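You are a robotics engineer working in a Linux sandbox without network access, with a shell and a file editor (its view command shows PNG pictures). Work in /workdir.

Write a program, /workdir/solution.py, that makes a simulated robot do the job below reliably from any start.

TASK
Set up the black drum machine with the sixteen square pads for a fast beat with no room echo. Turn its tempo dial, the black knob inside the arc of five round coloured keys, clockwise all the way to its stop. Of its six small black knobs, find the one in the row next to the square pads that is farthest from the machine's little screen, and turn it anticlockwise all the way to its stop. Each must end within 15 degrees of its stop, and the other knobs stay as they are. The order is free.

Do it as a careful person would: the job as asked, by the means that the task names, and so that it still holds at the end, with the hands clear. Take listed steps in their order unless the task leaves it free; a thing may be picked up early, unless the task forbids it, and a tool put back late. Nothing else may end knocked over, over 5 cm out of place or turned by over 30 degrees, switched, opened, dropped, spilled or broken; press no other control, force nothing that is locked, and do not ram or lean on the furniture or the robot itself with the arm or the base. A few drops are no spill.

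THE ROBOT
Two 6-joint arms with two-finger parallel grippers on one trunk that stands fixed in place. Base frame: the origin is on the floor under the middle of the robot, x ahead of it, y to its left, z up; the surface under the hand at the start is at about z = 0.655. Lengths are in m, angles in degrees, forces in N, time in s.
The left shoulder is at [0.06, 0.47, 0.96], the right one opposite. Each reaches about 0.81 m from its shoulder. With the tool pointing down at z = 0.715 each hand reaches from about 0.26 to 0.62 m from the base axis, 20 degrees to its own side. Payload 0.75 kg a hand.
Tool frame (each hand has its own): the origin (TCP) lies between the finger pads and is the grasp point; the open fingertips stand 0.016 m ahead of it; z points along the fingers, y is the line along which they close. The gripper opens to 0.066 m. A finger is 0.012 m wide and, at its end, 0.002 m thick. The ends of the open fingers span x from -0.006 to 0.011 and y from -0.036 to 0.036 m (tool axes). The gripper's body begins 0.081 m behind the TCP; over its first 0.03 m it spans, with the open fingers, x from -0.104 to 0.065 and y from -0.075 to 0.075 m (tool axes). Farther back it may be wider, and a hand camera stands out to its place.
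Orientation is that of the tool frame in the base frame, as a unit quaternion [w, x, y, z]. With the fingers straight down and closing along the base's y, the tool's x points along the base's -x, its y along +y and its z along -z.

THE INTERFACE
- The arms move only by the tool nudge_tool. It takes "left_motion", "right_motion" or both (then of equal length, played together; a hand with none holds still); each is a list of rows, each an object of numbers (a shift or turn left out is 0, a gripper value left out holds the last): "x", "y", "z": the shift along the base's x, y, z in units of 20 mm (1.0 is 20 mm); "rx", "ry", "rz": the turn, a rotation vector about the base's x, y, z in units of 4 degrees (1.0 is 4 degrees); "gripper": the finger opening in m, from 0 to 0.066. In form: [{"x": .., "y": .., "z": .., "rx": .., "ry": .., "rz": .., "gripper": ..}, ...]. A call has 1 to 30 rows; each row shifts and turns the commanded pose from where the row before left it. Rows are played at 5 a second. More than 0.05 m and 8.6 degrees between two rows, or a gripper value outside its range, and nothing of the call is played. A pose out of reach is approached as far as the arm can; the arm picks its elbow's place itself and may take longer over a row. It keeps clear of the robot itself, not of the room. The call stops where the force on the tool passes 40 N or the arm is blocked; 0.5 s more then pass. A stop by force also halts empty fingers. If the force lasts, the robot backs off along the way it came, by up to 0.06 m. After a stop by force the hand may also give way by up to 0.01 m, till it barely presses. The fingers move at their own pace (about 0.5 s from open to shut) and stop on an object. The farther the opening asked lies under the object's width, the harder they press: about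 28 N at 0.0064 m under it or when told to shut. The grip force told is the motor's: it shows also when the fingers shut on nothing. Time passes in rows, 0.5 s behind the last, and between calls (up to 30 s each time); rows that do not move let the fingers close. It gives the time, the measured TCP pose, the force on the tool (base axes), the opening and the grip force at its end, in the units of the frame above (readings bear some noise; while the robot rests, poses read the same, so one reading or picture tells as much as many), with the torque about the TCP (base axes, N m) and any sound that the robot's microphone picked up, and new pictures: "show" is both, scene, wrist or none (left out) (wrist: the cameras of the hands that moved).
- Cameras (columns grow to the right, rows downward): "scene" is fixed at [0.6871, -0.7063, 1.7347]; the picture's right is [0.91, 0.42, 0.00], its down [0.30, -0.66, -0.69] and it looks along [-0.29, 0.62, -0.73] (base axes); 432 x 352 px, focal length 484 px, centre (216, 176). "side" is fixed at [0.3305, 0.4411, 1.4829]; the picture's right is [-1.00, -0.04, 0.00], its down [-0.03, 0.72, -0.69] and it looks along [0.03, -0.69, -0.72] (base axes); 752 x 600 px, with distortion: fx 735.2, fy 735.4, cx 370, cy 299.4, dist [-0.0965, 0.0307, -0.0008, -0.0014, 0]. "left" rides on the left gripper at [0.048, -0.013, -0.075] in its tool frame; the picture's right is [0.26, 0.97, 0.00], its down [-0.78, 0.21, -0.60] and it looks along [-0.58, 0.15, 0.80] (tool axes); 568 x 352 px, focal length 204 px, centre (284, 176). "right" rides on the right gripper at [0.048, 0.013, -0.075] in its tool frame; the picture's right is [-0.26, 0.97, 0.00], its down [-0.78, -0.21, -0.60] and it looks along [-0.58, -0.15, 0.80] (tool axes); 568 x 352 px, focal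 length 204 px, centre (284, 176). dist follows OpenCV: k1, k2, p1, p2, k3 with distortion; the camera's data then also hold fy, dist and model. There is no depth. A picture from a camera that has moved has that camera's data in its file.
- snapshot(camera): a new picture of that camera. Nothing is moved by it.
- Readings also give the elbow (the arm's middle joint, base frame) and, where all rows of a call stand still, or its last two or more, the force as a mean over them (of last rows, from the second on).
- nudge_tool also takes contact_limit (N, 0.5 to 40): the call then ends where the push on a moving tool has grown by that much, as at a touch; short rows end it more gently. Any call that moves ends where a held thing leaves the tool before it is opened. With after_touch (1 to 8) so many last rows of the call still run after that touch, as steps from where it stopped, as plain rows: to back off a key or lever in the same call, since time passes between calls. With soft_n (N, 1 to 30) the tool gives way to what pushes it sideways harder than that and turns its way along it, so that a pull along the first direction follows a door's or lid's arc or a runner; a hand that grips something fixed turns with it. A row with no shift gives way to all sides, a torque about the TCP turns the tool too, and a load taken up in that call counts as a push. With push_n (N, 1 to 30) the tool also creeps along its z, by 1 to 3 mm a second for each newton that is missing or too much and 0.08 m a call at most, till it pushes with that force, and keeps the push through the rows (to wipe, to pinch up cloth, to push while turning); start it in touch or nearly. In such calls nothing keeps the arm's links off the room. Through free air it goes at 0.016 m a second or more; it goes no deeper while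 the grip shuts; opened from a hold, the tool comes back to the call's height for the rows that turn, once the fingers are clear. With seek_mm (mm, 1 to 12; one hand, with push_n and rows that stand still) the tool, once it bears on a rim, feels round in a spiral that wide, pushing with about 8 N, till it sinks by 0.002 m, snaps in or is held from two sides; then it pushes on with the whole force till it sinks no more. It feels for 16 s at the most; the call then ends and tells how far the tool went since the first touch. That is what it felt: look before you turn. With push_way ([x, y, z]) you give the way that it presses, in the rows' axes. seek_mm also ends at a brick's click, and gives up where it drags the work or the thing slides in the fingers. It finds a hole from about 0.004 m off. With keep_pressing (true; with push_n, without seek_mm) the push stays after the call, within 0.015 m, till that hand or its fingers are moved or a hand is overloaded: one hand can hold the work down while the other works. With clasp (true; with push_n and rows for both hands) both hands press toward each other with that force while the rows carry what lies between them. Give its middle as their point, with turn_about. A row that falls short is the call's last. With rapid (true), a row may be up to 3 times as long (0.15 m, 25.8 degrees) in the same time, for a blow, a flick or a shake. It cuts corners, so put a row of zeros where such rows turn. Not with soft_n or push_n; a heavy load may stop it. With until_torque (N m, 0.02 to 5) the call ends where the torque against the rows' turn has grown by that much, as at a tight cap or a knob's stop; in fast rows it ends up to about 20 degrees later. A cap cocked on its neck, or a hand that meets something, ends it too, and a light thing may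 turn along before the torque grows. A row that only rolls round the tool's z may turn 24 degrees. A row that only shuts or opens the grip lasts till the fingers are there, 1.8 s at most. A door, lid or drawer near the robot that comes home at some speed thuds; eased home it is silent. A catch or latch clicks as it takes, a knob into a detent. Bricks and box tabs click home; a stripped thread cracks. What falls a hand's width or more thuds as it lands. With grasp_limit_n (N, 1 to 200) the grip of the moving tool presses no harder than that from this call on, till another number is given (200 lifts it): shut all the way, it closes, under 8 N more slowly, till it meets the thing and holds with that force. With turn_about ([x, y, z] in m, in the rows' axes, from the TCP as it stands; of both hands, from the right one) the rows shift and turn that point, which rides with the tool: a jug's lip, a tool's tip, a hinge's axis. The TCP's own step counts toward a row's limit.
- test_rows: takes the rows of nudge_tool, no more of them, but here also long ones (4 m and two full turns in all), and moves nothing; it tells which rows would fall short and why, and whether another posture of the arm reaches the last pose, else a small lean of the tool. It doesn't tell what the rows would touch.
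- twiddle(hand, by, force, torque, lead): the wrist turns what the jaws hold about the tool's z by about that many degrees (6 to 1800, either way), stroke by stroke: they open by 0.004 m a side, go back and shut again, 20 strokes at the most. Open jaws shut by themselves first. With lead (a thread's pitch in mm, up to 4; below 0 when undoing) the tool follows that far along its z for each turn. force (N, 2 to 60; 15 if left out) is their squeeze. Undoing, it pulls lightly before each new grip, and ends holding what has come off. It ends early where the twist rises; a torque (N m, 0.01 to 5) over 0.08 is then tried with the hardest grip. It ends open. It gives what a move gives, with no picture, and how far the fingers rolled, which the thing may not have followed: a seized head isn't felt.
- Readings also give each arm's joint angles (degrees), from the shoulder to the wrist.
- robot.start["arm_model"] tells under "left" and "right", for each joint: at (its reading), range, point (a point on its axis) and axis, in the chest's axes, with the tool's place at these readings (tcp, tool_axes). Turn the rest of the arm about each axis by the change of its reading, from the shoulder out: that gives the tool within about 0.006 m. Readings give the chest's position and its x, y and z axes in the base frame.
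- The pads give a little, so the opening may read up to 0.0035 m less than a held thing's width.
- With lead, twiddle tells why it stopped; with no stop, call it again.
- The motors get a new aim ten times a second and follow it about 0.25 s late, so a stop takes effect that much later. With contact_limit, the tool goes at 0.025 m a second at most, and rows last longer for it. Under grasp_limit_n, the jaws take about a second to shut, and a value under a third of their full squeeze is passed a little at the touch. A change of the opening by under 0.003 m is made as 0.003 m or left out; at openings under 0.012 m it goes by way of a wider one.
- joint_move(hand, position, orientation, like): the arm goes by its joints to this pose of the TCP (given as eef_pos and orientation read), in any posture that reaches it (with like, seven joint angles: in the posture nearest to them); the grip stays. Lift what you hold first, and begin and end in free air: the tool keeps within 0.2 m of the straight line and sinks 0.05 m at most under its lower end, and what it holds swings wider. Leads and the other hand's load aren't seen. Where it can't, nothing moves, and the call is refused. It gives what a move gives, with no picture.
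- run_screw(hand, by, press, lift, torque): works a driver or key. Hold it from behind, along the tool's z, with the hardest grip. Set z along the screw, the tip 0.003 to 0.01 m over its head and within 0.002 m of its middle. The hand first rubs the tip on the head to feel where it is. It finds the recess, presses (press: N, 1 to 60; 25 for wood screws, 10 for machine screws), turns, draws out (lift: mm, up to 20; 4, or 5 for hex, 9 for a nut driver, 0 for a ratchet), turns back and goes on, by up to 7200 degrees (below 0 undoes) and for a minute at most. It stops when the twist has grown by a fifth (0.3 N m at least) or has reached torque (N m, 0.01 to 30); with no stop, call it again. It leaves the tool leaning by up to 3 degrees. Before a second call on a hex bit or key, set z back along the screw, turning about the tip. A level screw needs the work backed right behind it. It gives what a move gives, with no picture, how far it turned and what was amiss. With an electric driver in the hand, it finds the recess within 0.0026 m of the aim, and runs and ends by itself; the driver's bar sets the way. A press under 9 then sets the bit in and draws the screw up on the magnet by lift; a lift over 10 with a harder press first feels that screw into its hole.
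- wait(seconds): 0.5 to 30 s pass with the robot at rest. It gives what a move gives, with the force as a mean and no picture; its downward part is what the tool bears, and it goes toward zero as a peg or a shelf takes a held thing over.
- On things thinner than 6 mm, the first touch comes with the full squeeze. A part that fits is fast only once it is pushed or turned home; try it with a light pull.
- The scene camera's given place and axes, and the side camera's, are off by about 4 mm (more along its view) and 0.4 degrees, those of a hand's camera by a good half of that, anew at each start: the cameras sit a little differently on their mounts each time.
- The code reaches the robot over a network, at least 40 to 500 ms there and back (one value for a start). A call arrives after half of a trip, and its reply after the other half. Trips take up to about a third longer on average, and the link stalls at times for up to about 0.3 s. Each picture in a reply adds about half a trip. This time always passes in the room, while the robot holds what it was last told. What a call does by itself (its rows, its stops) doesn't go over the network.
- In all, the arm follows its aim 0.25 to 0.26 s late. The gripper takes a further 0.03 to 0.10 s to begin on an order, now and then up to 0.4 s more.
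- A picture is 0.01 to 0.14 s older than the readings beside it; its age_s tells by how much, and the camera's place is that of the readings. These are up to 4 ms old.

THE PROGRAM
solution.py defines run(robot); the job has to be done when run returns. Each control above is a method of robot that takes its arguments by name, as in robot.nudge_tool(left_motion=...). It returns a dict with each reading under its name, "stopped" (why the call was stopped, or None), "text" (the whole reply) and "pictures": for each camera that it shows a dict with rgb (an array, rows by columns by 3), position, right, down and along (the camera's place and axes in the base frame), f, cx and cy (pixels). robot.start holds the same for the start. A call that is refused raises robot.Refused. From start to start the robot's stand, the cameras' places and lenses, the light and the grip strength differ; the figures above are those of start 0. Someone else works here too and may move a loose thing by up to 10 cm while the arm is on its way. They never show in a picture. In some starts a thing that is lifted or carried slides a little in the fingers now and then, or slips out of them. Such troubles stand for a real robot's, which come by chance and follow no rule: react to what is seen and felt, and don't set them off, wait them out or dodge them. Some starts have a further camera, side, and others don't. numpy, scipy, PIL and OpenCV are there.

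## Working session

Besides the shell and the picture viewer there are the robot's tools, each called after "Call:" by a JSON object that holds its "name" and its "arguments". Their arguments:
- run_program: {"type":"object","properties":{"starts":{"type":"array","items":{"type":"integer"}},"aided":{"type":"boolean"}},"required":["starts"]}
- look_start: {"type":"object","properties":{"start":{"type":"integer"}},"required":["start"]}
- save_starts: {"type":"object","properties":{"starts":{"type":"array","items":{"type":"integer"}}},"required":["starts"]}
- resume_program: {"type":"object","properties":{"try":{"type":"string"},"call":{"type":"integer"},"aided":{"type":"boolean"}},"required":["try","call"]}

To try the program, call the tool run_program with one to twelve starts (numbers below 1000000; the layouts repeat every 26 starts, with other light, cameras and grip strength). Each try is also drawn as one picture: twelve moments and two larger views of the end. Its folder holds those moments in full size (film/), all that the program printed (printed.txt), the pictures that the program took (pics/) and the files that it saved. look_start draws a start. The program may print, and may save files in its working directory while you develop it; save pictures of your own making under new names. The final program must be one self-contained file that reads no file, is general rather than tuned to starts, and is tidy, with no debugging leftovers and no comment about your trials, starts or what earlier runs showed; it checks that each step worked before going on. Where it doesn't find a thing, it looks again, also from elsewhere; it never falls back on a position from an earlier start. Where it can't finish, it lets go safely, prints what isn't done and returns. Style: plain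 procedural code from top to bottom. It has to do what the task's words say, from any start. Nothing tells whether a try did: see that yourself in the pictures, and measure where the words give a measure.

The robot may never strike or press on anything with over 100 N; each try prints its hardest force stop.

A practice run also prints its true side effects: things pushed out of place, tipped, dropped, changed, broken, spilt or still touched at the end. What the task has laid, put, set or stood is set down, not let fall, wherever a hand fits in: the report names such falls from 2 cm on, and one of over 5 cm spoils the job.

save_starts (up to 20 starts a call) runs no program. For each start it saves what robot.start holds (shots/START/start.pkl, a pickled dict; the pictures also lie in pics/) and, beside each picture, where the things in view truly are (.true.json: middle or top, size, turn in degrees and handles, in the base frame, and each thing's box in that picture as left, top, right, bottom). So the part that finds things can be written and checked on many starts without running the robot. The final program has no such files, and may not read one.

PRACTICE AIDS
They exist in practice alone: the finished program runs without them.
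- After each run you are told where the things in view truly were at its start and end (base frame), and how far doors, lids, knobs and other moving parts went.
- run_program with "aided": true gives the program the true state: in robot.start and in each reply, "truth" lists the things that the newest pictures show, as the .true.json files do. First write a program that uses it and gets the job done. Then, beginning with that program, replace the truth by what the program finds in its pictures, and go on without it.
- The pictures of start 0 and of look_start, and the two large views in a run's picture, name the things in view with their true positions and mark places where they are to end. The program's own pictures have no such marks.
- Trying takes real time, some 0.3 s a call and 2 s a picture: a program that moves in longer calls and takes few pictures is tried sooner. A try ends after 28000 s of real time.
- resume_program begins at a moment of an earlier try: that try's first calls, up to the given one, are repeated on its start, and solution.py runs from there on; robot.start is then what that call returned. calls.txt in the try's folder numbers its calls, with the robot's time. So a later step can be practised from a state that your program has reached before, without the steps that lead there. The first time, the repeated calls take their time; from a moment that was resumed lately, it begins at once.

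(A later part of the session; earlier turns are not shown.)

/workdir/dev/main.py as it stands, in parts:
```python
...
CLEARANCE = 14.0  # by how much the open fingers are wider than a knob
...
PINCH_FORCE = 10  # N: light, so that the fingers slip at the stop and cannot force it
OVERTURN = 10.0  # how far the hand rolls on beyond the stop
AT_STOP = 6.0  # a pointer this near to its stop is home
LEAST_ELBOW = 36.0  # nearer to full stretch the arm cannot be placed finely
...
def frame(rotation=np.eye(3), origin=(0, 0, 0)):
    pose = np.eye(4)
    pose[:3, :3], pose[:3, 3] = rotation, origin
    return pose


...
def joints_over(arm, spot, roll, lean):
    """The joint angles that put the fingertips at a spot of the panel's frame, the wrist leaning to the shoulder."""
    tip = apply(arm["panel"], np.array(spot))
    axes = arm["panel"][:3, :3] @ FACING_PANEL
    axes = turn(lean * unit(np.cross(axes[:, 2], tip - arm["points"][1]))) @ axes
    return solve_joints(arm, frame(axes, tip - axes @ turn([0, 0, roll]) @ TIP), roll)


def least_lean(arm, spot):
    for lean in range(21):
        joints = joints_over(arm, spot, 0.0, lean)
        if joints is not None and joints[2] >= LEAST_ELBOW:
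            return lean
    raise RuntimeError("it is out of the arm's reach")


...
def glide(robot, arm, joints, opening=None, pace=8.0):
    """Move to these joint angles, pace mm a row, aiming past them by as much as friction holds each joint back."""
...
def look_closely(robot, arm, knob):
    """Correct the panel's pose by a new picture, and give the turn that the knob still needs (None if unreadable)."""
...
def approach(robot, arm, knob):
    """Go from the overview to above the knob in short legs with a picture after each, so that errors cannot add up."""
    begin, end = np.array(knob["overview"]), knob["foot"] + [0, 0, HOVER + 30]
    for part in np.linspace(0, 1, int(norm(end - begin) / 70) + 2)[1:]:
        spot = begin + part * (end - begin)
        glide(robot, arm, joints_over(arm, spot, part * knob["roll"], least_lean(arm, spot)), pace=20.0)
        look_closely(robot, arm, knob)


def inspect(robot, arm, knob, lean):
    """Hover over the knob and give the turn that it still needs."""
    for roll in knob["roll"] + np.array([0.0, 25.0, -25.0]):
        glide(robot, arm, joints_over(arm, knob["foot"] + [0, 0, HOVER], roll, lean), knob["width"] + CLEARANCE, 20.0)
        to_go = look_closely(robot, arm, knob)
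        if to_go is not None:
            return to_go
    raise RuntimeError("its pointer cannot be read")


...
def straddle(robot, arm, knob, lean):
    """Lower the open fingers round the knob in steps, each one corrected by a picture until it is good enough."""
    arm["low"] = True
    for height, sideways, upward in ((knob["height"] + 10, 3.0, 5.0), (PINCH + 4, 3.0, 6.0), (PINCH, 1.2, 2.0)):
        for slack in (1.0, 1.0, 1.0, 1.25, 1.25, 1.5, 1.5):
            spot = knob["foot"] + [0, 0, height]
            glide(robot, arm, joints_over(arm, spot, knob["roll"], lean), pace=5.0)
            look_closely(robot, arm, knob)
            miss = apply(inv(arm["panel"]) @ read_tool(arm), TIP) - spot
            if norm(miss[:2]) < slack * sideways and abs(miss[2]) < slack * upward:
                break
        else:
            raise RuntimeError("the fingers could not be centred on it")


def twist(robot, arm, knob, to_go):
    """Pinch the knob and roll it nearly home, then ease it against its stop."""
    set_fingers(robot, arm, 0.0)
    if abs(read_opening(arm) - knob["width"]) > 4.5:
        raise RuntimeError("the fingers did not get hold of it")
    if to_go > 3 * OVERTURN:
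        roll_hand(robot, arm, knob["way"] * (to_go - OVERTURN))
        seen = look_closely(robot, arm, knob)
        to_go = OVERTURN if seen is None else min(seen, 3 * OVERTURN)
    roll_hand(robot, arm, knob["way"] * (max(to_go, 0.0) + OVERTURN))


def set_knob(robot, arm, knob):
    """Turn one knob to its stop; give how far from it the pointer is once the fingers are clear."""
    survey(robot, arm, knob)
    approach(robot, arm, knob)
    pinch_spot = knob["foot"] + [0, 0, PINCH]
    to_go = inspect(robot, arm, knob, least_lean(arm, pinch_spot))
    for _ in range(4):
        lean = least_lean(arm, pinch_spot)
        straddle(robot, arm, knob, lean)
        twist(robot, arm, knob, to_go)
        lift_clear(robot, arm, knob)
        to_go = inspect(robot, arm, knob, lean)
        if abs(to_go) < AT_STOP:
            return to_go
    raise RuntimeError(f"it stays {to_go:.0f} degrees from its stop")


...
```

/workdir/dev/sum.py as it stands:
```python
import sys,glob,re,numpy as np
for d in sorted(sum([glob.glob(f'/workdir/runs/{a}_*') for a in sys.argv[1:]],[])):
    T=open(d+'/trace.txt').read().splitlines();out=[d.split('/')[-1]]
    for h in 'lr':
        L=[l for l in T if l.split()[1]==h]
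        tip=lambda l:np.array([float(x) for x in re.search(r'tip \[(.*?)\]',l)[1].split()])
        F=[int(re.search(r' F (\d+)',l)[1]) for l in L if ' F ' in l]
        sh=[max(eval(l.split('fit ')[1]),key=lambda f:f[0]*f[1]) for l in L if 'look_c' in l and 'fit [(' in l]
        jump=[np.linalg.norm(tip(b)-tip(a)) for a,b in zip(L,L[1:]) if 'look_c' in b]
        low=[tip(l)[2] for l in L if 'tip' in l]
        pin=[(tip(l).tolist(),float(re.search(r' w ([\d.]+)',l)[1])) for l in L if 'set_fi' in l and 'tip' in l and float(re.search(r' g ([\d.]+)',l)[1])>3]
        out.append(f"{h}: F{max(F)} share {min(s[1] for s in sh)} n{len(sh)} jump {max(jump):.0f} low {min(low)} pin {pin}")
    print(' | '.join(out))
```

```bash
cd /workdir && for s in 12 2 27 3; do grep ' r look' runs/007_start$s/trace.txt | sed 's/.*look_c //' | tail -7; echo; done; python dev/ov.py 007_start2@$(grep -A1 ' r roll' runs/007_start2/trace.txt | grep look | cut -d' ' -f1) 007_start27@$(grep -A1 ' r roll' runs/007_start27/trace.txt | grep look | cut -d' ' -f1)
```

```text
tip [-0.8 -1.6 9.8] lean 8.0 togo 209.4 fit [(86, 1.0), (86, 1.0)]
tip [ 0.4 -2.4 2.9] lean 7.7 togo 208.4 fit [(72, 1.0), (72, 1.0)]
tip [-0.5 -1.2 3.1] lean 7.6 togo 208.3 fit [(74, 1.0), (74, 1.0)]
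tip [ 0.9 -3.1 2.6] lean 7.3 togo 208.9 fit [(73, 1.0), (73, 1.0)]
tip [-1.1 0.9 7.6] lean 8.1 togo 209.5 fit [(79, 1.0), (78, 0.99)]
tip [0.9 0.5 8.4] lean 8.5 togo -2.4 fit [(96, 0.9), (96, 0.9)]
tip [ 1.7 4.1 43.5] lean 7.8 togo 0.5 fit [(145, 1.0), (145, 1.0)]

tip [-0.3 -1.5 74.5] lean 0.4 togo 211.2 fit [(221, 1.0), (221, 1.0)]
tip [-0.4 -0.5 43.7] lean 0.1 togo 210.2 fit [(187, 1.0), (187, 1.0)]
tip [ 1.1 -0.1 25. ] lean 0.4 togo 209.9 fit [(158, 1.0), (158, 1.0)]
tip [ 0.7 -0.8 9.6] lean 0.5 togo 209.4 fit [(117, 1.0), (117, 1.0)]
tip [-0.1 -1. 5.4] lean 0.4 togo 209.1 fit [(110, 1.0), (110, 1.0)]
tip [0.2 0. 5.3] lean 0.6 togo 16.9 fit [(109, 0.88), (109, 0.88)]
tip [-0.2 1.8 46.5] lean 0.3 togo -2.0 fit [(193, 1.0), (193, 1.0)]

tip [ 0.3 -0.3 41.6] lean 7.7 togo 209.7 fit [(174, 1.0), (174, 1.0)]
tip [-1.9 5.1 30.4] lean 8.7 togo 208.2 fit [(136, 1.0), (136, 1.0)]
tip [-0.5 0.2 22.5] lean 8.1 togo 208.1 fit [(120, 1.0), (120, 1.0)]
tip [-0.5 -0.9 9.6] lean 7.9 togo 207.5 fit [(102, 1.0), (102, 1.0)]
tip [-0.6 0.4 5.3] lean 7.9 togo 207.8 fit [(94, 1.0), (94, 1.0)]
tip [0.9 0.6 6.8] lean 8.3 togo -0.8 fit [(92, 0.89), (92, 0.89)]
tip [-0. -0.8 44.3] lean 7.3 togo 0.2 fit [(178, 1.0), (178, 1.0)]

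tip [-3.1 -0.6 75.9] lean 0.5 togo 210.8 fit [(229, 1.0), (229, 1.0)]
tip [-0.4 0.3 45.8] lean 0.0 togo 209.9 fit [(193, 1.0), (193, 1.0)]
tip [ 0.1 0.7 24.9] lean 0.2 togo 209.1 fit [(154, 1.0), (154, 1.0)]
tip [1. 2.4 9.2] lean 0.2 togo 209.6 fit [(117, 1.0), (117, 1.0)]
tip [-0.2 0.7 5.8] lean 0.3 togo 209.0 fit [(109, 1.0), (109, 1.0)]
tip [0.4 0.2 5.5] lean 0.7 togo 10.2 fit [(110, 0.89), (110, 0.89)]
tip [ 0.3 -0.5 42.4] lean 0.5 togo -0.7 fit [(192, 1.0), (192, 1.0)]
```

View /workdir/dev/m.png

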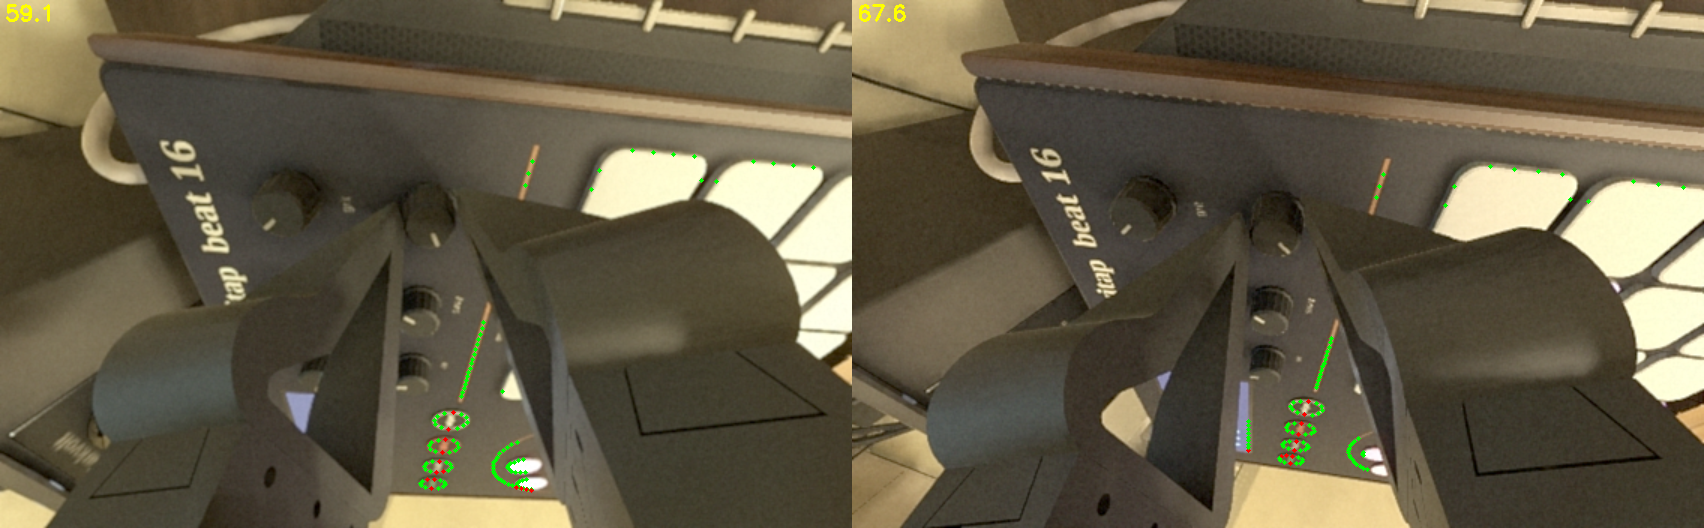

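```bash
cd /workdir && python - <<'E'
s=open('dev/main.py').read()
old=s[s.index("    if to_go > 3 * OVERTURN:"):s.index("def set_knob")]
s=s.replace(old,'''    roll_hand(robot, arm, knob["way"] * (max(to_go, 0.0) + OVERTURN))


''')
s=s.replace("Pinch the knob and roll it nearly home, then ease it against its stop.","Pinch the knob and roll it slowly till the fingers slip at its stop.")
s=s.replace("OVERTURN = 10.0","OVERTURN = 12.0")
s=s.replace("(1.0, 1.0, 1.0, 1.25, 1.25, 1.5, 1.5)","(1.0, 1.0, 1.25, 1.25, 1.5, 1.5, 2.0, 2.0)")
open('dev/main.py','w').write(s)
E
cat > dev/fault.py <<'E'

_N={}
def _n(k):
    _N[k]=_N.get(k,0)+1;return _N[k]
_pip=panel_in_pictures
def panel_in_pictures(p):
    n=_n('pip');r=_pip(p)
    print('  pip',n,list(p),None if r is None else np.round(r[:3,3]),file=_F)
    if n==1: return None
    if r is not None and _n('got')==1: return frame(origin=(-60,75,0))@r
    return r
_rh=roll_hand
def roll_hand(robot,arm,angle):
    if _n('roll'+arm['hand'])==1:
        _rh(robot,arm,angle/2);raise RuntimeError('injected stop')
    if _N['roll'+arm['hand']]==2: angle*=0.5
    _rh(robot,arm,angle)
E
cat dev/main.py dev/hook.py dev/fault.py > solution.py
```

```text
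(no output)
```

Call:
{"name": "run_program", "arguments": {"starts": [6,36]}}

```text
start 6: the program ran to its end; ended at 174 s after 135 calls; force stops 0; side effects: none; picture: runs/008_start6/film.png
truly, at the start (base frame, m): tempo dial middle [0.42, 0.07, 0.826], turned to 81.0 degrees (shut 0.0, open 270.0); groovebox room knob middle [0.555, -0.133, 0.873], turned to 210.0 degrees (shut 0.0, open 270.0); drum pad four middle [0.384, -0.147, 0.807], slid to -0.0 (shut 0.0, open 0.002); drum pad eight middle [0.421, -0.146, 0.82], slid to -0.0 (shut 0.0, open 0.002); drum pad three middle [0.383, -0.112, 0.807], slid to -0.0 (shut 0.0, open 0.002); drum pad seven middle [0.42, -0.111, 0.82], slid to -0.0 (shut 0.0, open 0.002); drum pad twelve middle [0.457, -0.145, 0.833], slid to -0.0 (shut 0.0, open 0.002); drum pad eleven middle [0.456, -0.11, 0.833], slid to -0.0 (shut 0.0, open 0.002); drum pad two middle [0.383, -0.077, 0.807], slid to -0.0 (shut 0.0, open 0.002); drum pad six middle [0.419, -0.076, 0.82], slid to -0.0 (shut 0.0, open 0.002); drum pad ten middle [0.455, -0.075, 0.833], slid to -0.0 (shut 0.0, open 0.002); drum pad sixteen middle [0.493, -0.145, 0.845], slid to -0.0 (shut 0.0, open 0.002); drum pad fifteen middle [0.492, -0.109, 0.845], slid to -0.0 (shut 0.0, open 0.002); drum pad one middle [0.382, -0.042, 0.807], slid to -0.0 (shut 0.0, open 0.002); drum pad five middle [0.418, -0.041, 0.82], slid to -0.0 (shut 0.0, open 0.002); drum pad fourteen middle [0.491, -0.074, 0.845], slid to -0.0 (shut 0.0, open 0.002)
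truly, at the end (base frame, m): tempo dial middle [0.42, 0.07, 0.826], turned to 270.0 degrees (shut 0.0, open 270.0); groovebox room knob middle [0.553, -0.134, 0.873], turned to 0.0 degrees (shut 0.0, open 270.0); drum pad four middle [0.382, -0.147, 0.807], slid to -0.0 (shut 0.0, open 0.002); drum pad eight middle [0.418, -0.146, 0.82], slid to -0.0 (shut 0.0, open 0.002); drum pad three middle [0.381, -0.112, 0.807], slid to -0.0 (shut 0.0, open 0.002); drum pad twelve middle [0.454, -0.146, 0.833], slid to -0.0 (shut 0.0, open 0.002); drum pad seven middle [0.418, -0.111, 0.82], slid to -0.0 (shut 0.0, open 0.002); voice key one middle [0.413, 0.115, 0.819], slid to -0.0 (shut 0.0, open 0.002); drum pad eleven middle [0.454, -0.11, 0.833], slid to -0.0 (shut 0.0, open 0.002); drum pad sixteen middle [0.491, -0.145, 0.845], slid to -0.0 (shut 0.0, open 0.002); drum pad two middle [0.381, -0.076, 0.807], slid to -0.0 (shut 0.0, open 0.002); voice key two middle [0.448, 0.105, 0.831], slid to -0.0 (shut 0.0, open 0.002); drum pad six middle [0.417, -0.076, 0.82], slid to -0.0 (shut 0.0, open 0.002); drum pad fifteen middle [0.49, -0.11, 0.845], slid to -0.0 (shut 0.0, open 0.002); drum pad ten middle [0.453, -0.075, 0.833], slid to -0.0 (shut 0.0, open 0.002); drum pad one middle [0.38, -0.041, 0.807], slid to -0.0 (shut 0.0, open 0.002)
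truly, parts that move: tempo dial turns from 0 (shut) to 270 (open) degrees: 81 at the start, 81 to 270 on the way, 270 at the end; groovebox room knob turns from 0 (shut) to 270 (open) degrees: 210 at the start, -0 to 213.2 on the way, 0 at the end; drum pad four slides from 0 (shut) to 2 (open) mm: -0 at the start, -0 to -0 on the way, -0 at the end; drum pad eight slides from 0 (shut) to 2 (open) mm: -0 at the start, -0 to -0 on the way, -0 at the end; drum pad three slides from 0 (shut) to 2 (open) mm: -0 at the start, -0 to -0 on the way, -0 at the end; drum pad seven slides from 0 (shut) to 2 (open) mm: -0 at the start, -0 to -0 on the way, -0 at the end; drum pad twelve slides from 0 (shut) to 2 (open) mm: -0 at the start, -0 to -0 on the way, -0 at the end; drum pad eleven slides from 0 (shut) to 2 (open) mm: -0 at the start, -0 to -0 on the way, -0 at the end
Trouble with the tempo dial: injected stop
The tempo dial is at its stop: its pointer reads 0.6 degrees from it.
Trouble with the room knob: injected stop
The room knob is at its stop: its pointer reads 1.5 degrees from it.

start 36: the program ran to its end; ended at 180 s after 133 calls; force stops 0; side effects: none; picture: runs/008_start36/film.png
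truly, at the start (base frame, m): tempo dial middle [0.47, 0.12, 0.826], turned to 81.0 degrees (shut 0.0, open 270.0); groovebox room knob middle [0.605, -0.083, 0.873], turned to 210.0 degrees (shut 0.0, open 270.0); voice key one middle [0.463, 0.165, 0.819], slid to -0.0 (shut 0.0, open 0.002); voice key five middle [0.465, 0.076, 0.819], slid to -0.0 (shut 0.0, open 0.002); voice key two middle [0.498, 0.156, 0.831], slid to -0.0 (shut 0.0, open 0.002); voice key four middle [0.5, 0.087, 0.831], slid to -0.0 (shut 0.0, open 0.002); voice key three middle [0.514, 0.122, 0.837], slid to -0.0 (shut 0.0, open 0.002); drum pad one middle [0.432, 0.009, 0.807], slid to -0.0 (shut 0.0, open 0.002); drum pad four middle [0.434, -0.097, 0.807], slid to -0.0 (shut 0.0, open 0.002); drum pad five middle [0.468, 0.009, 0.82], slid to -0.0 (shut 0.0, open 0.002); drum pad three middle [0.433, -0.062, 0.807], slid to -0.0 (shut 0.0, open 0.002); drum pad two middle [0.433, -0.027, 0.807], slid to -0.0 (shut 0.0, open 0.002); drum pad eight middle [0.471, -0.096, 0.82], slid to -0.0 (shut 0.0, open 0.002); drum pad seven middle [0.47, -0.061, 0.82], slid to -0.0 (shut 0.0, open 0.002); drum pad nine middle [0.504, 0.01, 0.833], slid to -0.0 (shut 0.0, open 0.002); drum pad six middle [0.469, -0.026, 0.82], slid to -0.0 (shut 0.0, open 0.002)
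truly, at the end (base frame, m): tempo dial middle [0.469, 0.12, 0.826], turned to 270.0 degrees (shut 0.0, open 270.0); groovebox room knob middle [0.602, -0.085, 0.873], turned to 0.0 degrees (shut 0.0, open 270.0); voice key one middle [0.463, 0.165, 0.819], slid to -0.0 (shut 0.0, open 0.002); drum pad four middle [0.431, -0.097, 0.807], slid to -0.0 (shut 0.0, open 0.002); drum pad eight middle [0.467, -0.096, 0.82], slid to -0.0 (shut 0.0, open 0.002); voice key two middle [0.498, 0.155, 0.831], slid to -0.0 (shut 0.0, open 0.002); drum pad three middle [0.431, -0.061, 0.807], slid to -0.0 (shut 0.0, open 0.002); drum pad twelve middle [0.504, -0.096, 0.833], slid to -0.0 (shut 0.0, open 0.002); drum pad seven middle [0.467, -0.061, 0.82], slid to -0.0 (shut 0.0, open 0.002); voice key five middle [0.464, 0.076, 0.819], slid to -0.0 (shut 0.0, open 0.002); voice key three middle [0.513, 0.121, 0.836], slid to -0.0 (shut 0.0, open 0.002); voice key four middle [0.499, 0.086, 0.831], slid to -0.0 (shut 0.0, open 0.002); drum pad two middle [0.43, -0.026, 0.807], slid to -0.0 (shut 0.0, open 0.002); drum pad eleven middle [0.503, -0.061, 0.833], slid to -0.0 (shut 0.0, open 0.002); drum pad sixteen middle [0.54, -0.095, 0.845], slid to -0.0 (shut 0.0, open 0.002); headphone plug middle [0.563, -0.246, 0.822], turned -90.0 degrees
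truly, parts that move: tempo dial turns from 0 (shut) to 270 (open) degrees: 81 at the start, 81 to 270 on the way, 270 at the end; groovebox room knob turns from 0 (shut) to 270 (open) degrees: 210 at the start, -0 to 212.3 on the way, 0 at the end; voice key one slides from 0 (shut) to 2 (open) mm: -0 at the start, -0 to -0 on the way, -0 at the end; voice key five slides from 0 (shut) to 2 (open) mm: -0 at the start, -0 to -0 on the way, -0 at the end; voice key two slides from 0 (shut) to 2 (open) mm: -0 at the start, -0 to -0 on the way, -0 at the end; voice key four slides from 0 (shut) to 2 (open) mm: -0 at the start, -0 to -0 on the way, -0 at the end; voice key three slides from 0 (shut) to 2 (open) mm: -0 at the start, -0 to -0 on the way, -0 at the end; drum pad one slides from 0 (shut) to 2 (open) mm: -0 at the start, -0 to -0 on the way, -0 at the end
Trouble with the tempo dial: injected stop
The tempo dial is at its stop: its pointer reads 0.5 degrees from it.
Trouble with the room knob: injected stop
The room knob is at its stop: its pointer reads 0.5 degrees from it.
```

```bash
cd /workdir && for s in 6 36; do grep -E 'pip|survey|roll_h|travel' runs/008_start$s/trace.txt | cut -c1-90; echo; done
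```

```text
  pip 1 ['scene', 'right', 'left', 'side'] [420.  68. 822.]
1.5 l travel w 65.9 g 0.0 F 15 tz -0.01 j3 96 j6 48 e [ 0.2 1.6 -0.1 0.2 0.1 0.1]
2.8 r travel w 65.9 g 0.0 F 15 tz 0.05 j3 96 j6 48 e [ 0.2 1.8 -0.1 0.2 -0.4 -0. ]
3.8 l travel w 65.9 g 0.1 F 14 tz -0.06 j3 96 j6 48 e [ 0.1 1.5 0.2 0.2 -0. 0.1]
  pip 2 ['scene'] [420.  68. 822.]
5.2 l travel w 65.9 g 0.1 F 13 tz -0.03 j3 96 j6 48 e [ 0.1 1.4 0.2 0.2 -0. 0.1]
6.6 l travel w 65.9 g 0.1 F 8 tz -0.01 j3 96 j6 71 e [-0.2 0.2 0.4 0.3 0.5 -0.2]
10.2 l travel w 65.9 g 0.1 F 15 tz -0.02 j3 104 j6 73 e [-0.3 1.9 -0. 0.3 -0.5 -0.3]
13.9 l travel w 65.9 g 0.0 F 17 tz 0.01 j3 85 j6 68 e [ 0.2 -0. 1.2 0.1 -0.6 0.1]
15.8 l survey tip [-21.3 -42.9 188. ] lean 2.6 w 65.9 g 0.2 F 7 tz -0.02 j3 84 j6 69 e [0.
32.1 l roll_h tip [-1.3 -1. 4.4] lean 0.3 w 29.1 g 8.2 F 10 tz -0.10 j3 80 j6 -25 e [0. 1.
38.0 l travel tip [-171.6 -65. 269.6] lean 21.3 w 42.9 g 0.0 F 14 tz 0.03 j3 96 j6 47 e [ 
38.9 r travel w 65.9 g 0.1 F 4 tz 0.03 j3 97 j6 47 e [-0.1 1. 0.5 0.1 -0.2 -0.1]
  pip 3 ['scene'] [420.  68. 822.]
40.3 r travel w 65.9 g 0.0 F 4 tz 0.02 j3 97 j6 47 e [-0.1 1. 0.5 0.1 -0.2 -0.1]
42.0 l travel tip [ 24.4 -3.9 123.1] lean 1.5 w 42.9 g 0.1 F 19 tz 0.02 j3 68 j6 65 e [-0.
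44.0 l survey tip [ 26.7 -7.8 126.7] lean 3.2 w 65.9 g 0.0 F 9 tz 0.01 j3 68 j6 65 e [ 0.1
60.4 l roll_h tip [-0.1 -0.4 4.7] lean 0.4 w 28.3 g 10.2 F 4 tz -0.05 j3 79 j6 25 e [ 0. 1
77.3 l roll_h tip [-0.2 -0.5 5.8] lean 0.3 w 28.7 g 9.6 F 10 tz -0.11 j3 80 j6 25 e [ 0.2 
85.8 l travel tip [-170.5 -65. 270.2] lean 21.7 w 42.6 g 0.0 F 14 tz -0.04 j3 96 j6 48 e [
87.4 r travel w 65.9 g 0.1 F 18 tz 0.02 j3 74 j6 62 e [-0. 0.1 1. 0.2 0.2 0.1]
89.3 r survey tip [ -74.3 -140.2 125.5] lean 3.1 w 65.9 g 0.0 F 13 tz -0.04 j3 74 j6 62 e 
111.0 r roll_h tip [-0.1 0.4 5.6] lean 0.3 w 19.4 g 11.0 F 3 tz 0.07 j3 62 j6 23 e [-0. 1.
116.8 r travel tip [ 103.1 -195.7 278.5] lean 21.8 w 33.3 g 0.0 F 15 tz -0.02 j3 96 j6 47 
117.7 r travel tip [ 103.6 -197.4 278.7] lean 22.1 w 33.3 g 0.1 F 14 tz -0.06 j3 96 j6 47 
  pip 4 ['scene'] [420.  68. 822.]
119.1 r travel tip [ 103.7 -197.5 278.9] lean 22.1 w 33.3 g 0.0 F 12 tz -0.03 j3 96 j6 47 
120.8 r travel tip [ -82.3 -142.9 124.3] lean 1.5 w 33.3 g 0.0 F 19 tz -0.02 j3 74 j6 62 e
122.7 r survey tip [ -74. -141.1 125.7] lean 3.6 w 65.9 g 0.1 F 2 tz 0.02 j3 73 j6 62 e [-
146.9 r roll_h tip [-0.4 0.2 5.9] lean 0.2 w 18.8 g 8.6 F 1 tz -0.04 j3 63 j6 77 e [-0.1 1
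165.5 r roll_h tip [-0.5 0.3 7.6] lean 0.3 w 19.4 g 10.4 F 14 tz 0.04 j3 63 j6 78 e [-0.2 
174.4 r travel tip [ 106. -195. 276.8] lean 22.1 w 33.3 g 0.1 F 16 tz 0.02 j3 96 j6 48 e [

  pip 1 ['scene', 'right', 'left', 'side'] [479. 115. 826.]
1.5 l travel w 66.1 g 0.1 F 14 tz -0.04 j3 96 j6 48 e [ 0.2 1.7 -0.1 -0. -0.3 0.1]
3.0 r travel w 66.1 g 0.0 F 16 tz 0.08 j3 96 j6 48 e [ 0.2 1.8 -0.1 0.2 0.1 0.1]
4.0 l travel w 66.1 g 0.1 F 13 tz -0.02 j3 96 j6 48 e [ 0.2 1.5 0.1 -0. -0.2 0. ]
  pip 2 ['scene'] [479. 115. 826.]
5.5 l travel w 66.1 g 0.0 F 12 tz -0.02 j3 96 j6 48 e [ 0.1 1.5 0.2 -0. -0.2 0. ]
7.1 l travel w 66.1 g 0.1 F 6 tz -0.04 j3 98 j6 60 e [-0.2 0. 0.1 0.4 0.2 -0.2]
9.1 l survey tip [-31.9 -56.7 154.8] lean 4.0 w 66.1 g 0.1 F 8 tz -0.06 j3 98 j6 60 e [ 0.
26.0 l roll_h tip [ 0. -0. 5.6] lean 0.3 w 28.9 g 10.0 F 3 tz 0.01 j3 79 j6 -35 e [-0. 1.5
32.1 l travel tip [-127.4 -121.1 280.3] lean 20.4 w 42.9 g 0.1 F 15 tz 0.02 j3 96 j6 47 e 
33.1 r travel w 66.1 g 0.0 F 4 tz 0.01 j3 97 j6 48 e [-0. 1.1 0.5 0.1 -0.2 0. ]
  pip 3 ['scene'] [479. 115. 826.]
34.6 r travel w 66.1 g 0.1 F 4 tz 0.04 j3 97 j6 48 e [-0. 1.1 0.5 0.1 -0.2 0. ]
36.3 l travel tip [ 24.9 -5.1 124. ] lean 1.4 w 42.9 g 0.1 F 18 tz 0.01 j3 71 j6 57 e [-0.
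38.3 l survey tip [ 40. -5.1 130.6] lean 3.4 w 66.1 g 0.1 F 7 tz -0.02 j3 70 j6 57 e [ 0.1
54.0 l roll_h tip [0.5 0.1 7. ] lean 0.4 w 28.1 g 9.7 F 2 tz -0.01 j3 79 j6 16 e [ 0.1 1.6
73.2 l roll_h tip [0.2 0.1 5.9] lean 0.5 w 28.9 g 9.6 F 14 tz -0.18 j3 79 j6 18 e [ 0.1 1.
81.9 l travel tip [-125.3 -121. 279. ] lean 19.9 w 42.9 g 0.0 F 15 tz -0.05 j3 96 j6 48 e 
83.9 r travel w 66.1 g 0.1 F 28 tz 0.00 j3 40 j6 55 e [-0.3 0.6 0.2 0.5 0.7 -0.3]
85.9 r survey tip [ -79.7 -130.2 129. ] lean 3.7 w 66.1 g 0.0 F 20 tz 0.04 j3 39 j6 55 e [
108.4 r roll_h tip [ 0.4 -0.5 5.2] lean 7.3 w 19.8 g 9.8 F 29 tz 0.05 j3 37 j6 22 e [ 0.1 
114.6 r travel tip [ 150.9 -251.5 288.9] lean 18.6 w 32.7 g 0.2 F 15 tz -0.01 j3 96 j6 47 
115.5 r travel tip [ 151.4 -252.1 288.7] lean 18.7 w 32.7 g 0.0 F 15 tz -0.04 j3 97 j6 47 
  pip 4 ['scene'] [478. 114. 825.]
117.1 r travel tip [ 151.6 -252.7 288.5] lean 18.7 w 32.7 g 0.0 F 14 tz -0.08 j3 97 j6 47 
119.2 r travel tip [ -82.8 -143.2 122.5] lean 1.6 w 32.7 g 0.0 F 26 tz -0.02 j3 41 j6 56 e
121.2 r survey tip [ -79.3 -131.5 128.2] lean 3.7 w 65.4 g 0.0 F 2 tz 0.00 j3 41 j6 56 e [
147.1 r roll_h tip [-3.4 -2.1 8.9] lean 7.0 w 19.4 g 9.3 F 21 tz 0.07 j3 39 j6 82 e [ 0.2 
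170.0 r roll_h tip [-0.7 -0.4 9.2] lean 7.2 w 19.8 g 10.2 F 10 tz 0.08 j3 39 j6 70 e [-0.1
179.7 r travel tip [ 154.4 -246.3 287.9] lean 18.9 w 32.7 g 0.1 F 14 tz 0.05 j3 96 j6 48 e
```

```bash
cd /workdir && printf '\nLEAST_ELBOW=10.0\n' > dev/fault2.py && cat dev/main.py dev/hook.py dev/fault2.py > solution.py
```

```text
(no output)
```

Call:
{"name": "run_program", "arguments": {"starts": [1,7]}}

```text
start 1: the program ran to its end; ended at 81 s after 49 calls; force stops 0; side effects: none; picture: runs/009_start1/film.png
truly, at the start (base frame, m): tempo dial middle [0.47, 0.12, 0.826], turned to 81.0 degrees (shut 0.0, open 270.0); groovebox room knob middle [0.605, -0.083, 0.873], turned to 210.0 degrees (shut 0.0, open 270.0); drum pad four middle [0.434, -0.097, 0.807], slid to -0.0 (shut 0.0, open 0.002); drum pad three middle [0.433, -0.062, 0.807], slid to -0.0 (shut 0.0, open 0.002); drum pad eight middle [0.471, -0.096, 0.82], slid to -0.0 (shut 0.0, open 0.002); drum pad seven middle [0.47, -0.061, 0.82], slid to -0.0 (shut 0.0, open 0.002); drum pad two middle [0.433, -0.027, 0.807], slid to -0.0 (shut 0.0, open 0.002); drum pad twelve middle [0.507, -0.095, 0.833], slid to -0.0 (shut 0.0, open 0.002); drum pad six middle [0.469, -0.026, 0.82], slid to -0.0 (shut 0.0, open 0.002); drum pad eleven middle [0.506, -0.06, 0.833], slid to -0.0 (shut 0.0, open 0.002); drum pad one middle [0.432, 0.009, 0.807], slid to -0.0 (shut 0.0, open 0.002); drum pad ten middle [0.505, -0.025, 0.833], slid to -0.0 (shut 0.0, open 0.002); drum pad five middle [0.468, 0.009, 0.82], slid to -0.0 (shut 0.0, open 0.002); drum pad sixteen middle [0.543, -0.094, 0.845], slid to -0.0 (shut 0.0, open 0.002); drum pad fifteen middle [0.542, -0.059, 0.845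], slid to -0.0 (shut 0.0, open 0.002); drum pad nine middle [0.504, 0.01, 0.833], slid to -0.0 (shut 0.0, open 0.002)
truly, at the end (base frame, m): tempo dial middle [0.47, 0.12, 0.826], turned to 270.0 degrees (shut 0.0, open 270.0); groovebox room knob middle [0.604, -0.084, 0.873], turned to 2.9 degrees (shut 0.0, open 270.0); voice key one middle [0.463, 0.165, 0.819], slid to -0.0 (shut 0.0, open 0.002); drum pad four middle [0.433, -0.097, 0.807], slid to -0.0 (shut 0.0, open 0.002); voice key two middle [0.498, 0.156, 0.831], slid to -0.0 (shut 0.0, open 0.002); drum pad eight middle [0.47, -0.096, 0.82], slid to -0.0 (shut 0.0, open 0.002); drum pad three middle [0.433, -0.062, 0.807], slid to -0.0 (shut 0.0, open 0.002); voice key five middle [0.465, 0.076, 0.819], slid to -0.0 (shut 0.0, open 0.002); voice key three middle [0.514, 0.121, 0.836], slid to -0.0 (shut 0.0, open 0.002); drum pad twelve middle [0.506, -0.095, 0.833], slid to -0.0 (shut 0.0, open 0.002); drum pad seven middle [0.469, -0.061, 0.82], slid to -0.0 (shut 0.0, open 0.002); voice key four middle [0.499, 0.087, 0.831], slid to -0.0 (shut 0.0, open 0.002); drum pad two middle [0.432, -0.027, 0.807], slid to -0.0 (shut 0.0, open 0.002); drum pad eleven middle [0.505, -0.06, 0.833], slid to -0.0 (shut 0.0, open 0.002); drum pad sixteen middle [0.542, -0.095, 0.845], slid to -0.0 (shut 0.0, open 0.002); headphone plug middle [0.563, -0.246, 0.822], turned -90.0 degrees
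truly, parts that move: tempo dial turns from 0 (shut) to 270 (open) degrees: 81 at the start, 81 to 270 on the way, 270 at the end; groovebox room knob turns from 0 (shut) to 270 (open) degrees: 210 at the start, 2.9 to 225.4 on the way, 2.9 at the end; drum pad four slides from 0 (shut) to 2 (open) mm: -0 at the start, -0 to -0 on the way, -0 at the end; drum pad three slides from 0 (shut) to 2 (open) mm: -0 at the start, -0 to -0 on the way, -0 at the end; drum pad eight slides from 0 (shut) to 2 (open) mm: -0 at the start, -0 to -0 on the way, -0 at the end; drum pad seven slides from 0 (shut) to 2 (open) mm: -0 at the start, -0 to -0 on the way, -0 at the end; drum pad two slides from 0 (shut) to 2 (open) mm: -0 at the start, -0 to -0 on the way, -0 at the end; drum pad twelve slides from 0 (shut) to 2 (open) mm: -0 at the start, -0 to -0 on the way, -0 at the end
The tempo dial is at its stop: its pointer reads 0.5 degrees from it.
The room knob is at its stop: its pointer reads 2.9 degrees from it.

start 7: the program ran to its end; ended at 79 s after 48 calls; force stops 0; side effects: none; picture: runs/009_start7/film.png
truly, at the start (base frame, m): tempo dial middle [0.47, 0.12, 0.826], turned to 81.0 degrees (shut 0.0, open 270.0); groovebox room knob middle [0.605, -0.083, 0.873], turned to 210.0 degrees (shut 0.0, open 270.0); drum pad four middle [0.434, -0.097, 0.807], slid to -0.0 (shut 0.0, open 0.002); drum pad eight middle [0.471, -0.096, 0.82], slid to -0.0 (shut 0.0, open 0.002); drum pad twelve middle [0.507, -0.095, 0.833], slid to -0.0 (shut 0.0, open 0.002); drum pad three middle [0.433, -0.062, 0.807], slid to -0.0 (shut 0.0, open 0.002); drum pad seven middle [0.47, -0.061, 0.82], slid to -0.0 (shut 0.0, open 0.002); drum pad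 eleven middle [0.506, -0.06, 0.833], slid to -0.0 (shut 0.0, open 0.002); drum pad sixteen middle [0.543, -0.095, 0.845], slid to -0.0 (shut 0.0, open 0.002); drum pad two middle [0.433, -0.027, 0.807], slid to -0.0 (shut 0.0, open 0.002); drum pad six middle [0.469, -0.026, 0.82], slid to -0.0 (shut 0.0, open 0.002); drum pad fifteen middle [0.542, -0.059, 0.845], slid to -0.0 (shut 0.0, open 0.002); drum pad ten middle [0.505, -0.025, 0.833], slid to -0.0 (shut 0.0, open 0.002); drum pad one middle [0.432, 0.008, 0.807], slid to -0.0 (shut 0.0, open 0.002); drum pad fourteen middle [0.541, -0.024, 0.845], slid to -0.0 (shut 0.0, open 0.002); drum pad five middle [0.468, 0.009, 0.82], slid to -0.0 (shut 0.0, open 0.002)
truly, at the end (base frame, m): tempo dial middle [0.469, 0.12, 0.826], turned to 270.0 degrees (shut 0.0, open 270.0); groovebox room knob middle [0.602, -0.085, 0.873], turned to 0.0 degrees (shut 0.0, open 270.0); voice key one middle [0.463, 0.165, 0.819], slid to -0.0 (shut 0.0, open 0.002); drum pad four middle [0.432, -0.097, 0.807], slid to -0.0 (shut 0.0, open 0.002); voice key two middle [0.498, 0.155, 0.831], slid to -0.0 (shut 0.0, open 0.002); drum pad eight middle [0.468, -0.096, 0.82], slid to -0.0 (shut 0.0, open 0.002); drum pad three middle [0.431, -0.062, 0.807], slid to -0.0 (shut 0.0, open 0.002); voice key five middle [0.464, 0.076, 0.819], slid to -0.0 (shut 0.0, open 0.002); drum pad twelve middle [0.504, -0.096, 0.833], slid to -0.0 (shut 0.0, open 0.002); voice key three middle [0.513, 0.121, 0.836], slid to -0.0 (shut 0.0, open 0.002); drum pad seven middle [0.467, -0.061, 0.82], slid to -0.0 (shut 0.0, open 0.002); voice key four middle [0.499, 0.086, 0.831], slid to -0.0 (shut 0.0, open 0.002); drum pad two middle [0.43,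 -0.026, 0.807], slid to -0.0 (shut 0.0, open 0.002); drum pad eleven middle [0.504, -0.061, 0.833], slid to -0.0 (shut 0.0, open 0.002); drum pad sixteen middle [0.54, -0.095, 0.845], slid to -0.0 (shut 0.0, open 0.002); drum pad six middle [0.467, -0.026, 0.82], slid to -0.0 (shut 0.0, open 0.002)
truly, parts that move: tempo dial turns from 0 (shut) to 270 (open) degrees: 81 at the start, 81 to 270 on the way, 270 at the end; groovebox room knob turns from 0 (shut) to 270 (open) degrees: 210 at the start, -0 to 212.5 on the way, 0 at the end; drum pad four slides from 0 (shut) to 2 (open) mm: -0 at the start, -0 to -0 on the way, -0 at the end; drum pad eight slides from 0 (shut) to 2 (open) mm: -0 at the start, -0 to -0 on the way, -0 at the end; drum pad twelve slides from 0 (shut) to 2 (open) mm: -0 at the start, -0 to -0 on the way, -0 at the end; drum pad three slides from 0 (shut) to 2 (open) mm: -0 at the start, -0 to -0 on the way, -0 at the end; drum pad seven slides from 0 (shut) to 2 (open) mm: -0 at the start, -0 to -0 on the way, -0 at the end; drum pad eleven slides from 0 (shut) to 2 (open) mm: -0 at the start, -0 to -0 on the way, -0 at the end
The tempo dial is at its stop: its pointer reads 0.1 degrees from it.
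The room knob is at its stop: its pointer reads 0.1 degrees from it.
```

```bash
cd /workdir && python dev/sum.py 009; grep ' r ' runs/009_start7/trace.txt | grep -v look_c | cut -c1-170 | head -50
```

```text
009_start1 | l: F19 share 0.97 n7 jump 3 low 5.7 pin [([-0.0, 0.4, 5.7], 29.1)] | r: F35 share 0.99 n8 jump 2 low 2.7 pin [([1.3, 0.3, 7.9], 19.0)]
009_start7 | l: F22 share 0.98 n6 jump 2 low 4.1 pin [([-0.1, -0.0, 4.5], 29.0)] | r: F35 share 1.0 n9 jump 5 low 2.4 pin [([0.7, 0.1, 3.0], 20.0)]
2.8 r travel w 66.1 g 0.0 F 16 tz -0.03 j3 96 j6 47 e [-0.2 1.8 -0.2 -0. -0.3 -0.2]
38.2 r travel w 66.1 g 0.0 F 26 tz -0.00 j3 42 j6 56 e [-0.1 0.2 0.9 0.3 0.3 0.1]
40.1 r set_fi w 66.1 g 0.1 F 19 tz 0.00 j3 41 j6 56 e [ 0. 1.6 -0.1 0. 0.5 0. ]
40.1 r survey tip [ -87. -140. 130.5] lean 2.5 w 66.1 g 0.1 F 19 tz 0.00 j3 41 j6 56 e [ 0. 1.6 -0.1 0. 0.5 0. ]
42.8 r glide tip [-57.9 -92.3 111.7] lean 0.1 w 66.1 g 0.1 F 31 tz -0.09 j3 36 j6 78 e [ 0.2 0.5 0.6 -0.1 -0.1 -0.3]
45.6 r glide tip [-28.2 -46. 93.6] lean 0.3 w 66.1 g 0.2 F 6 tz -0.03 j3 21 j6 102 e [-0. 0.6 0.1 0.2 0.3 -0.4]
48.0 r glide tip [ 0.6 -2.7 68.9] lean 4.3 w 66.1 g 0.1 F 25 tz -0.04 j3 25 j6 127 e [ 0.1 2.7 0.7 0. 0. -0.3]
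49.9 r glide tip [ 0.4 -0.9 43.5] lean 5.0 w 45.4 g 0.0 F 14 tz -0.01 j3 28 j6 127 e [ 0. 0.1 1.5 0.1 -0.5 -0.1]
51.9 r glide tip [ 0.4 -1.7 22. ] lean 4.5 w 33.5 g 0.0 F 29 tz 0.00 j3 26 j6 127 e [ 0.2 0.8 -0. -0. 0.5 -0. ]
53.7 r glide tip [ 0.7 -0.8 9.7] lean 4.7 w 33.5 g 0.0 F 13 tz 0.01 j3 25 j6 127 e [ 0.1 0.4 0.3 0.2 0.4 -0.1]
55.3 r glide tip [ 0.5 -1.4 2.4] lean 4.8 w 33.5 g 0.1 F 4 tz -0.02 j3 26 j6 126 e [ 0. 0.2 1.5 0.3 -0.5 0. ]
56.7 r glide tip [-0.1 0.3 4.2] lean 5.3 w 33.5 g 0.1 F 29 tz 0.02 j3 25 j6 127 e [-0. -0.2 2.1 -0. -1. -0. ]
58.8 r set_fi tip [0.7 0.1 3. ] lean 4.9 w 20.0 g 9.0 F 29 tz -0.02 j3 24 j6 127 e [-0. 2.1 -0.1 0. 0.4 -0.1]
66.0 r roll_h tip [ 0.5 -1.9 4.6] lean 4.7 w 20.0 g 7.7 F 13 tz 0.16 j3 24 j6 -95 e [0.2 1.9 0. 0.3 0.9 0.5]
67.9 r set_fi tip [-0.3 -0.1 8. ] lean 4.9 w 32.9 g 0.1 F 21 tz 0.00 j3 23 j6 -95 e [-0. 1.5 0.2 0.3 0.1 -0.2]
69.9 r glide tip [ 1.5 -3.8 50.5] lean 4.8 w 32.9 g 0.0 F 35 tz -0.02 j3 31 j6 -94 e [-0.1 2.9 0.6 0. -0.4 -0.3]
76.6 r glide tip [ 0.1 1.2 45.3] lean 4.9 w 32.9 g 0.0 F 27 tz -0.03 j3 25 j6 127 e [ 0. 0.9 -0.3 0.1 0.4 -0.4]
79.2 r travel tip [ 134.7 -262.9 284.5] lean 18.1 w 32.9 g 0.0 F 14 tz 0.01 j3 96 j6 48 e [-0.3 1.9 -0.2 0.1 -0.2 0.1]
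```

```bash
cd /workdir && python - <<'E'
s=open('dev/main.py').read()
s=s.replace('''    roll_hand(robot, arm, knob["way"] * (max(to_go, 0.0) + OVERTURN))
''','''    now = look_closely(robot, arm, knob)  # the closing fingers can turn the knob a little
    roll_hand(robot, arm, knob["way"] * (max(to_go if now is None else now, 0.0) + OVERTURN))
''')
s=s.replace("AT_STOP = 6.0","AT_STOP = 5.0")
s=s.replace('''        glide(robot, arm, joints_over(arm, spot, part * knob["roll"], least_lean(arm, spot)), pace=20.0)
''','''        joints = joints_over(arm, spot, part * knob["roll"], least_lean(arm, spot))
        glide(robot, arm, joints, knob["width"] + CLEARANCE, pace=20.0)
''')
s=s.replace('''roll, lean), knob["width"] + CLEARANCE, 20.0)''','''roll, lean), pace=20.0)''')
open('dev/main.py','w').write(s)
E
cat > dev/fault3.py <<'E'

_N={}
def _n(k):
    _N[k]=_N.get(k,0)+1;return _N[k]
_pl=play
def play(robot,arm,aims,opening=None,**o):
    if arm['low'] and opening is None:
        if len(aims)>20:
            if _n('roll'+arm['hand'])==1: o['until_torque']=0.02
        elif _n('low'+arm['hand'])==2: o['contact_limit']=0.5
    return _pl(robot,arm,aims,opening,**o)
E
cat dev/main.py dev/hook.py dev/fault3.py > solution.py
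```

```text
(no output)
```

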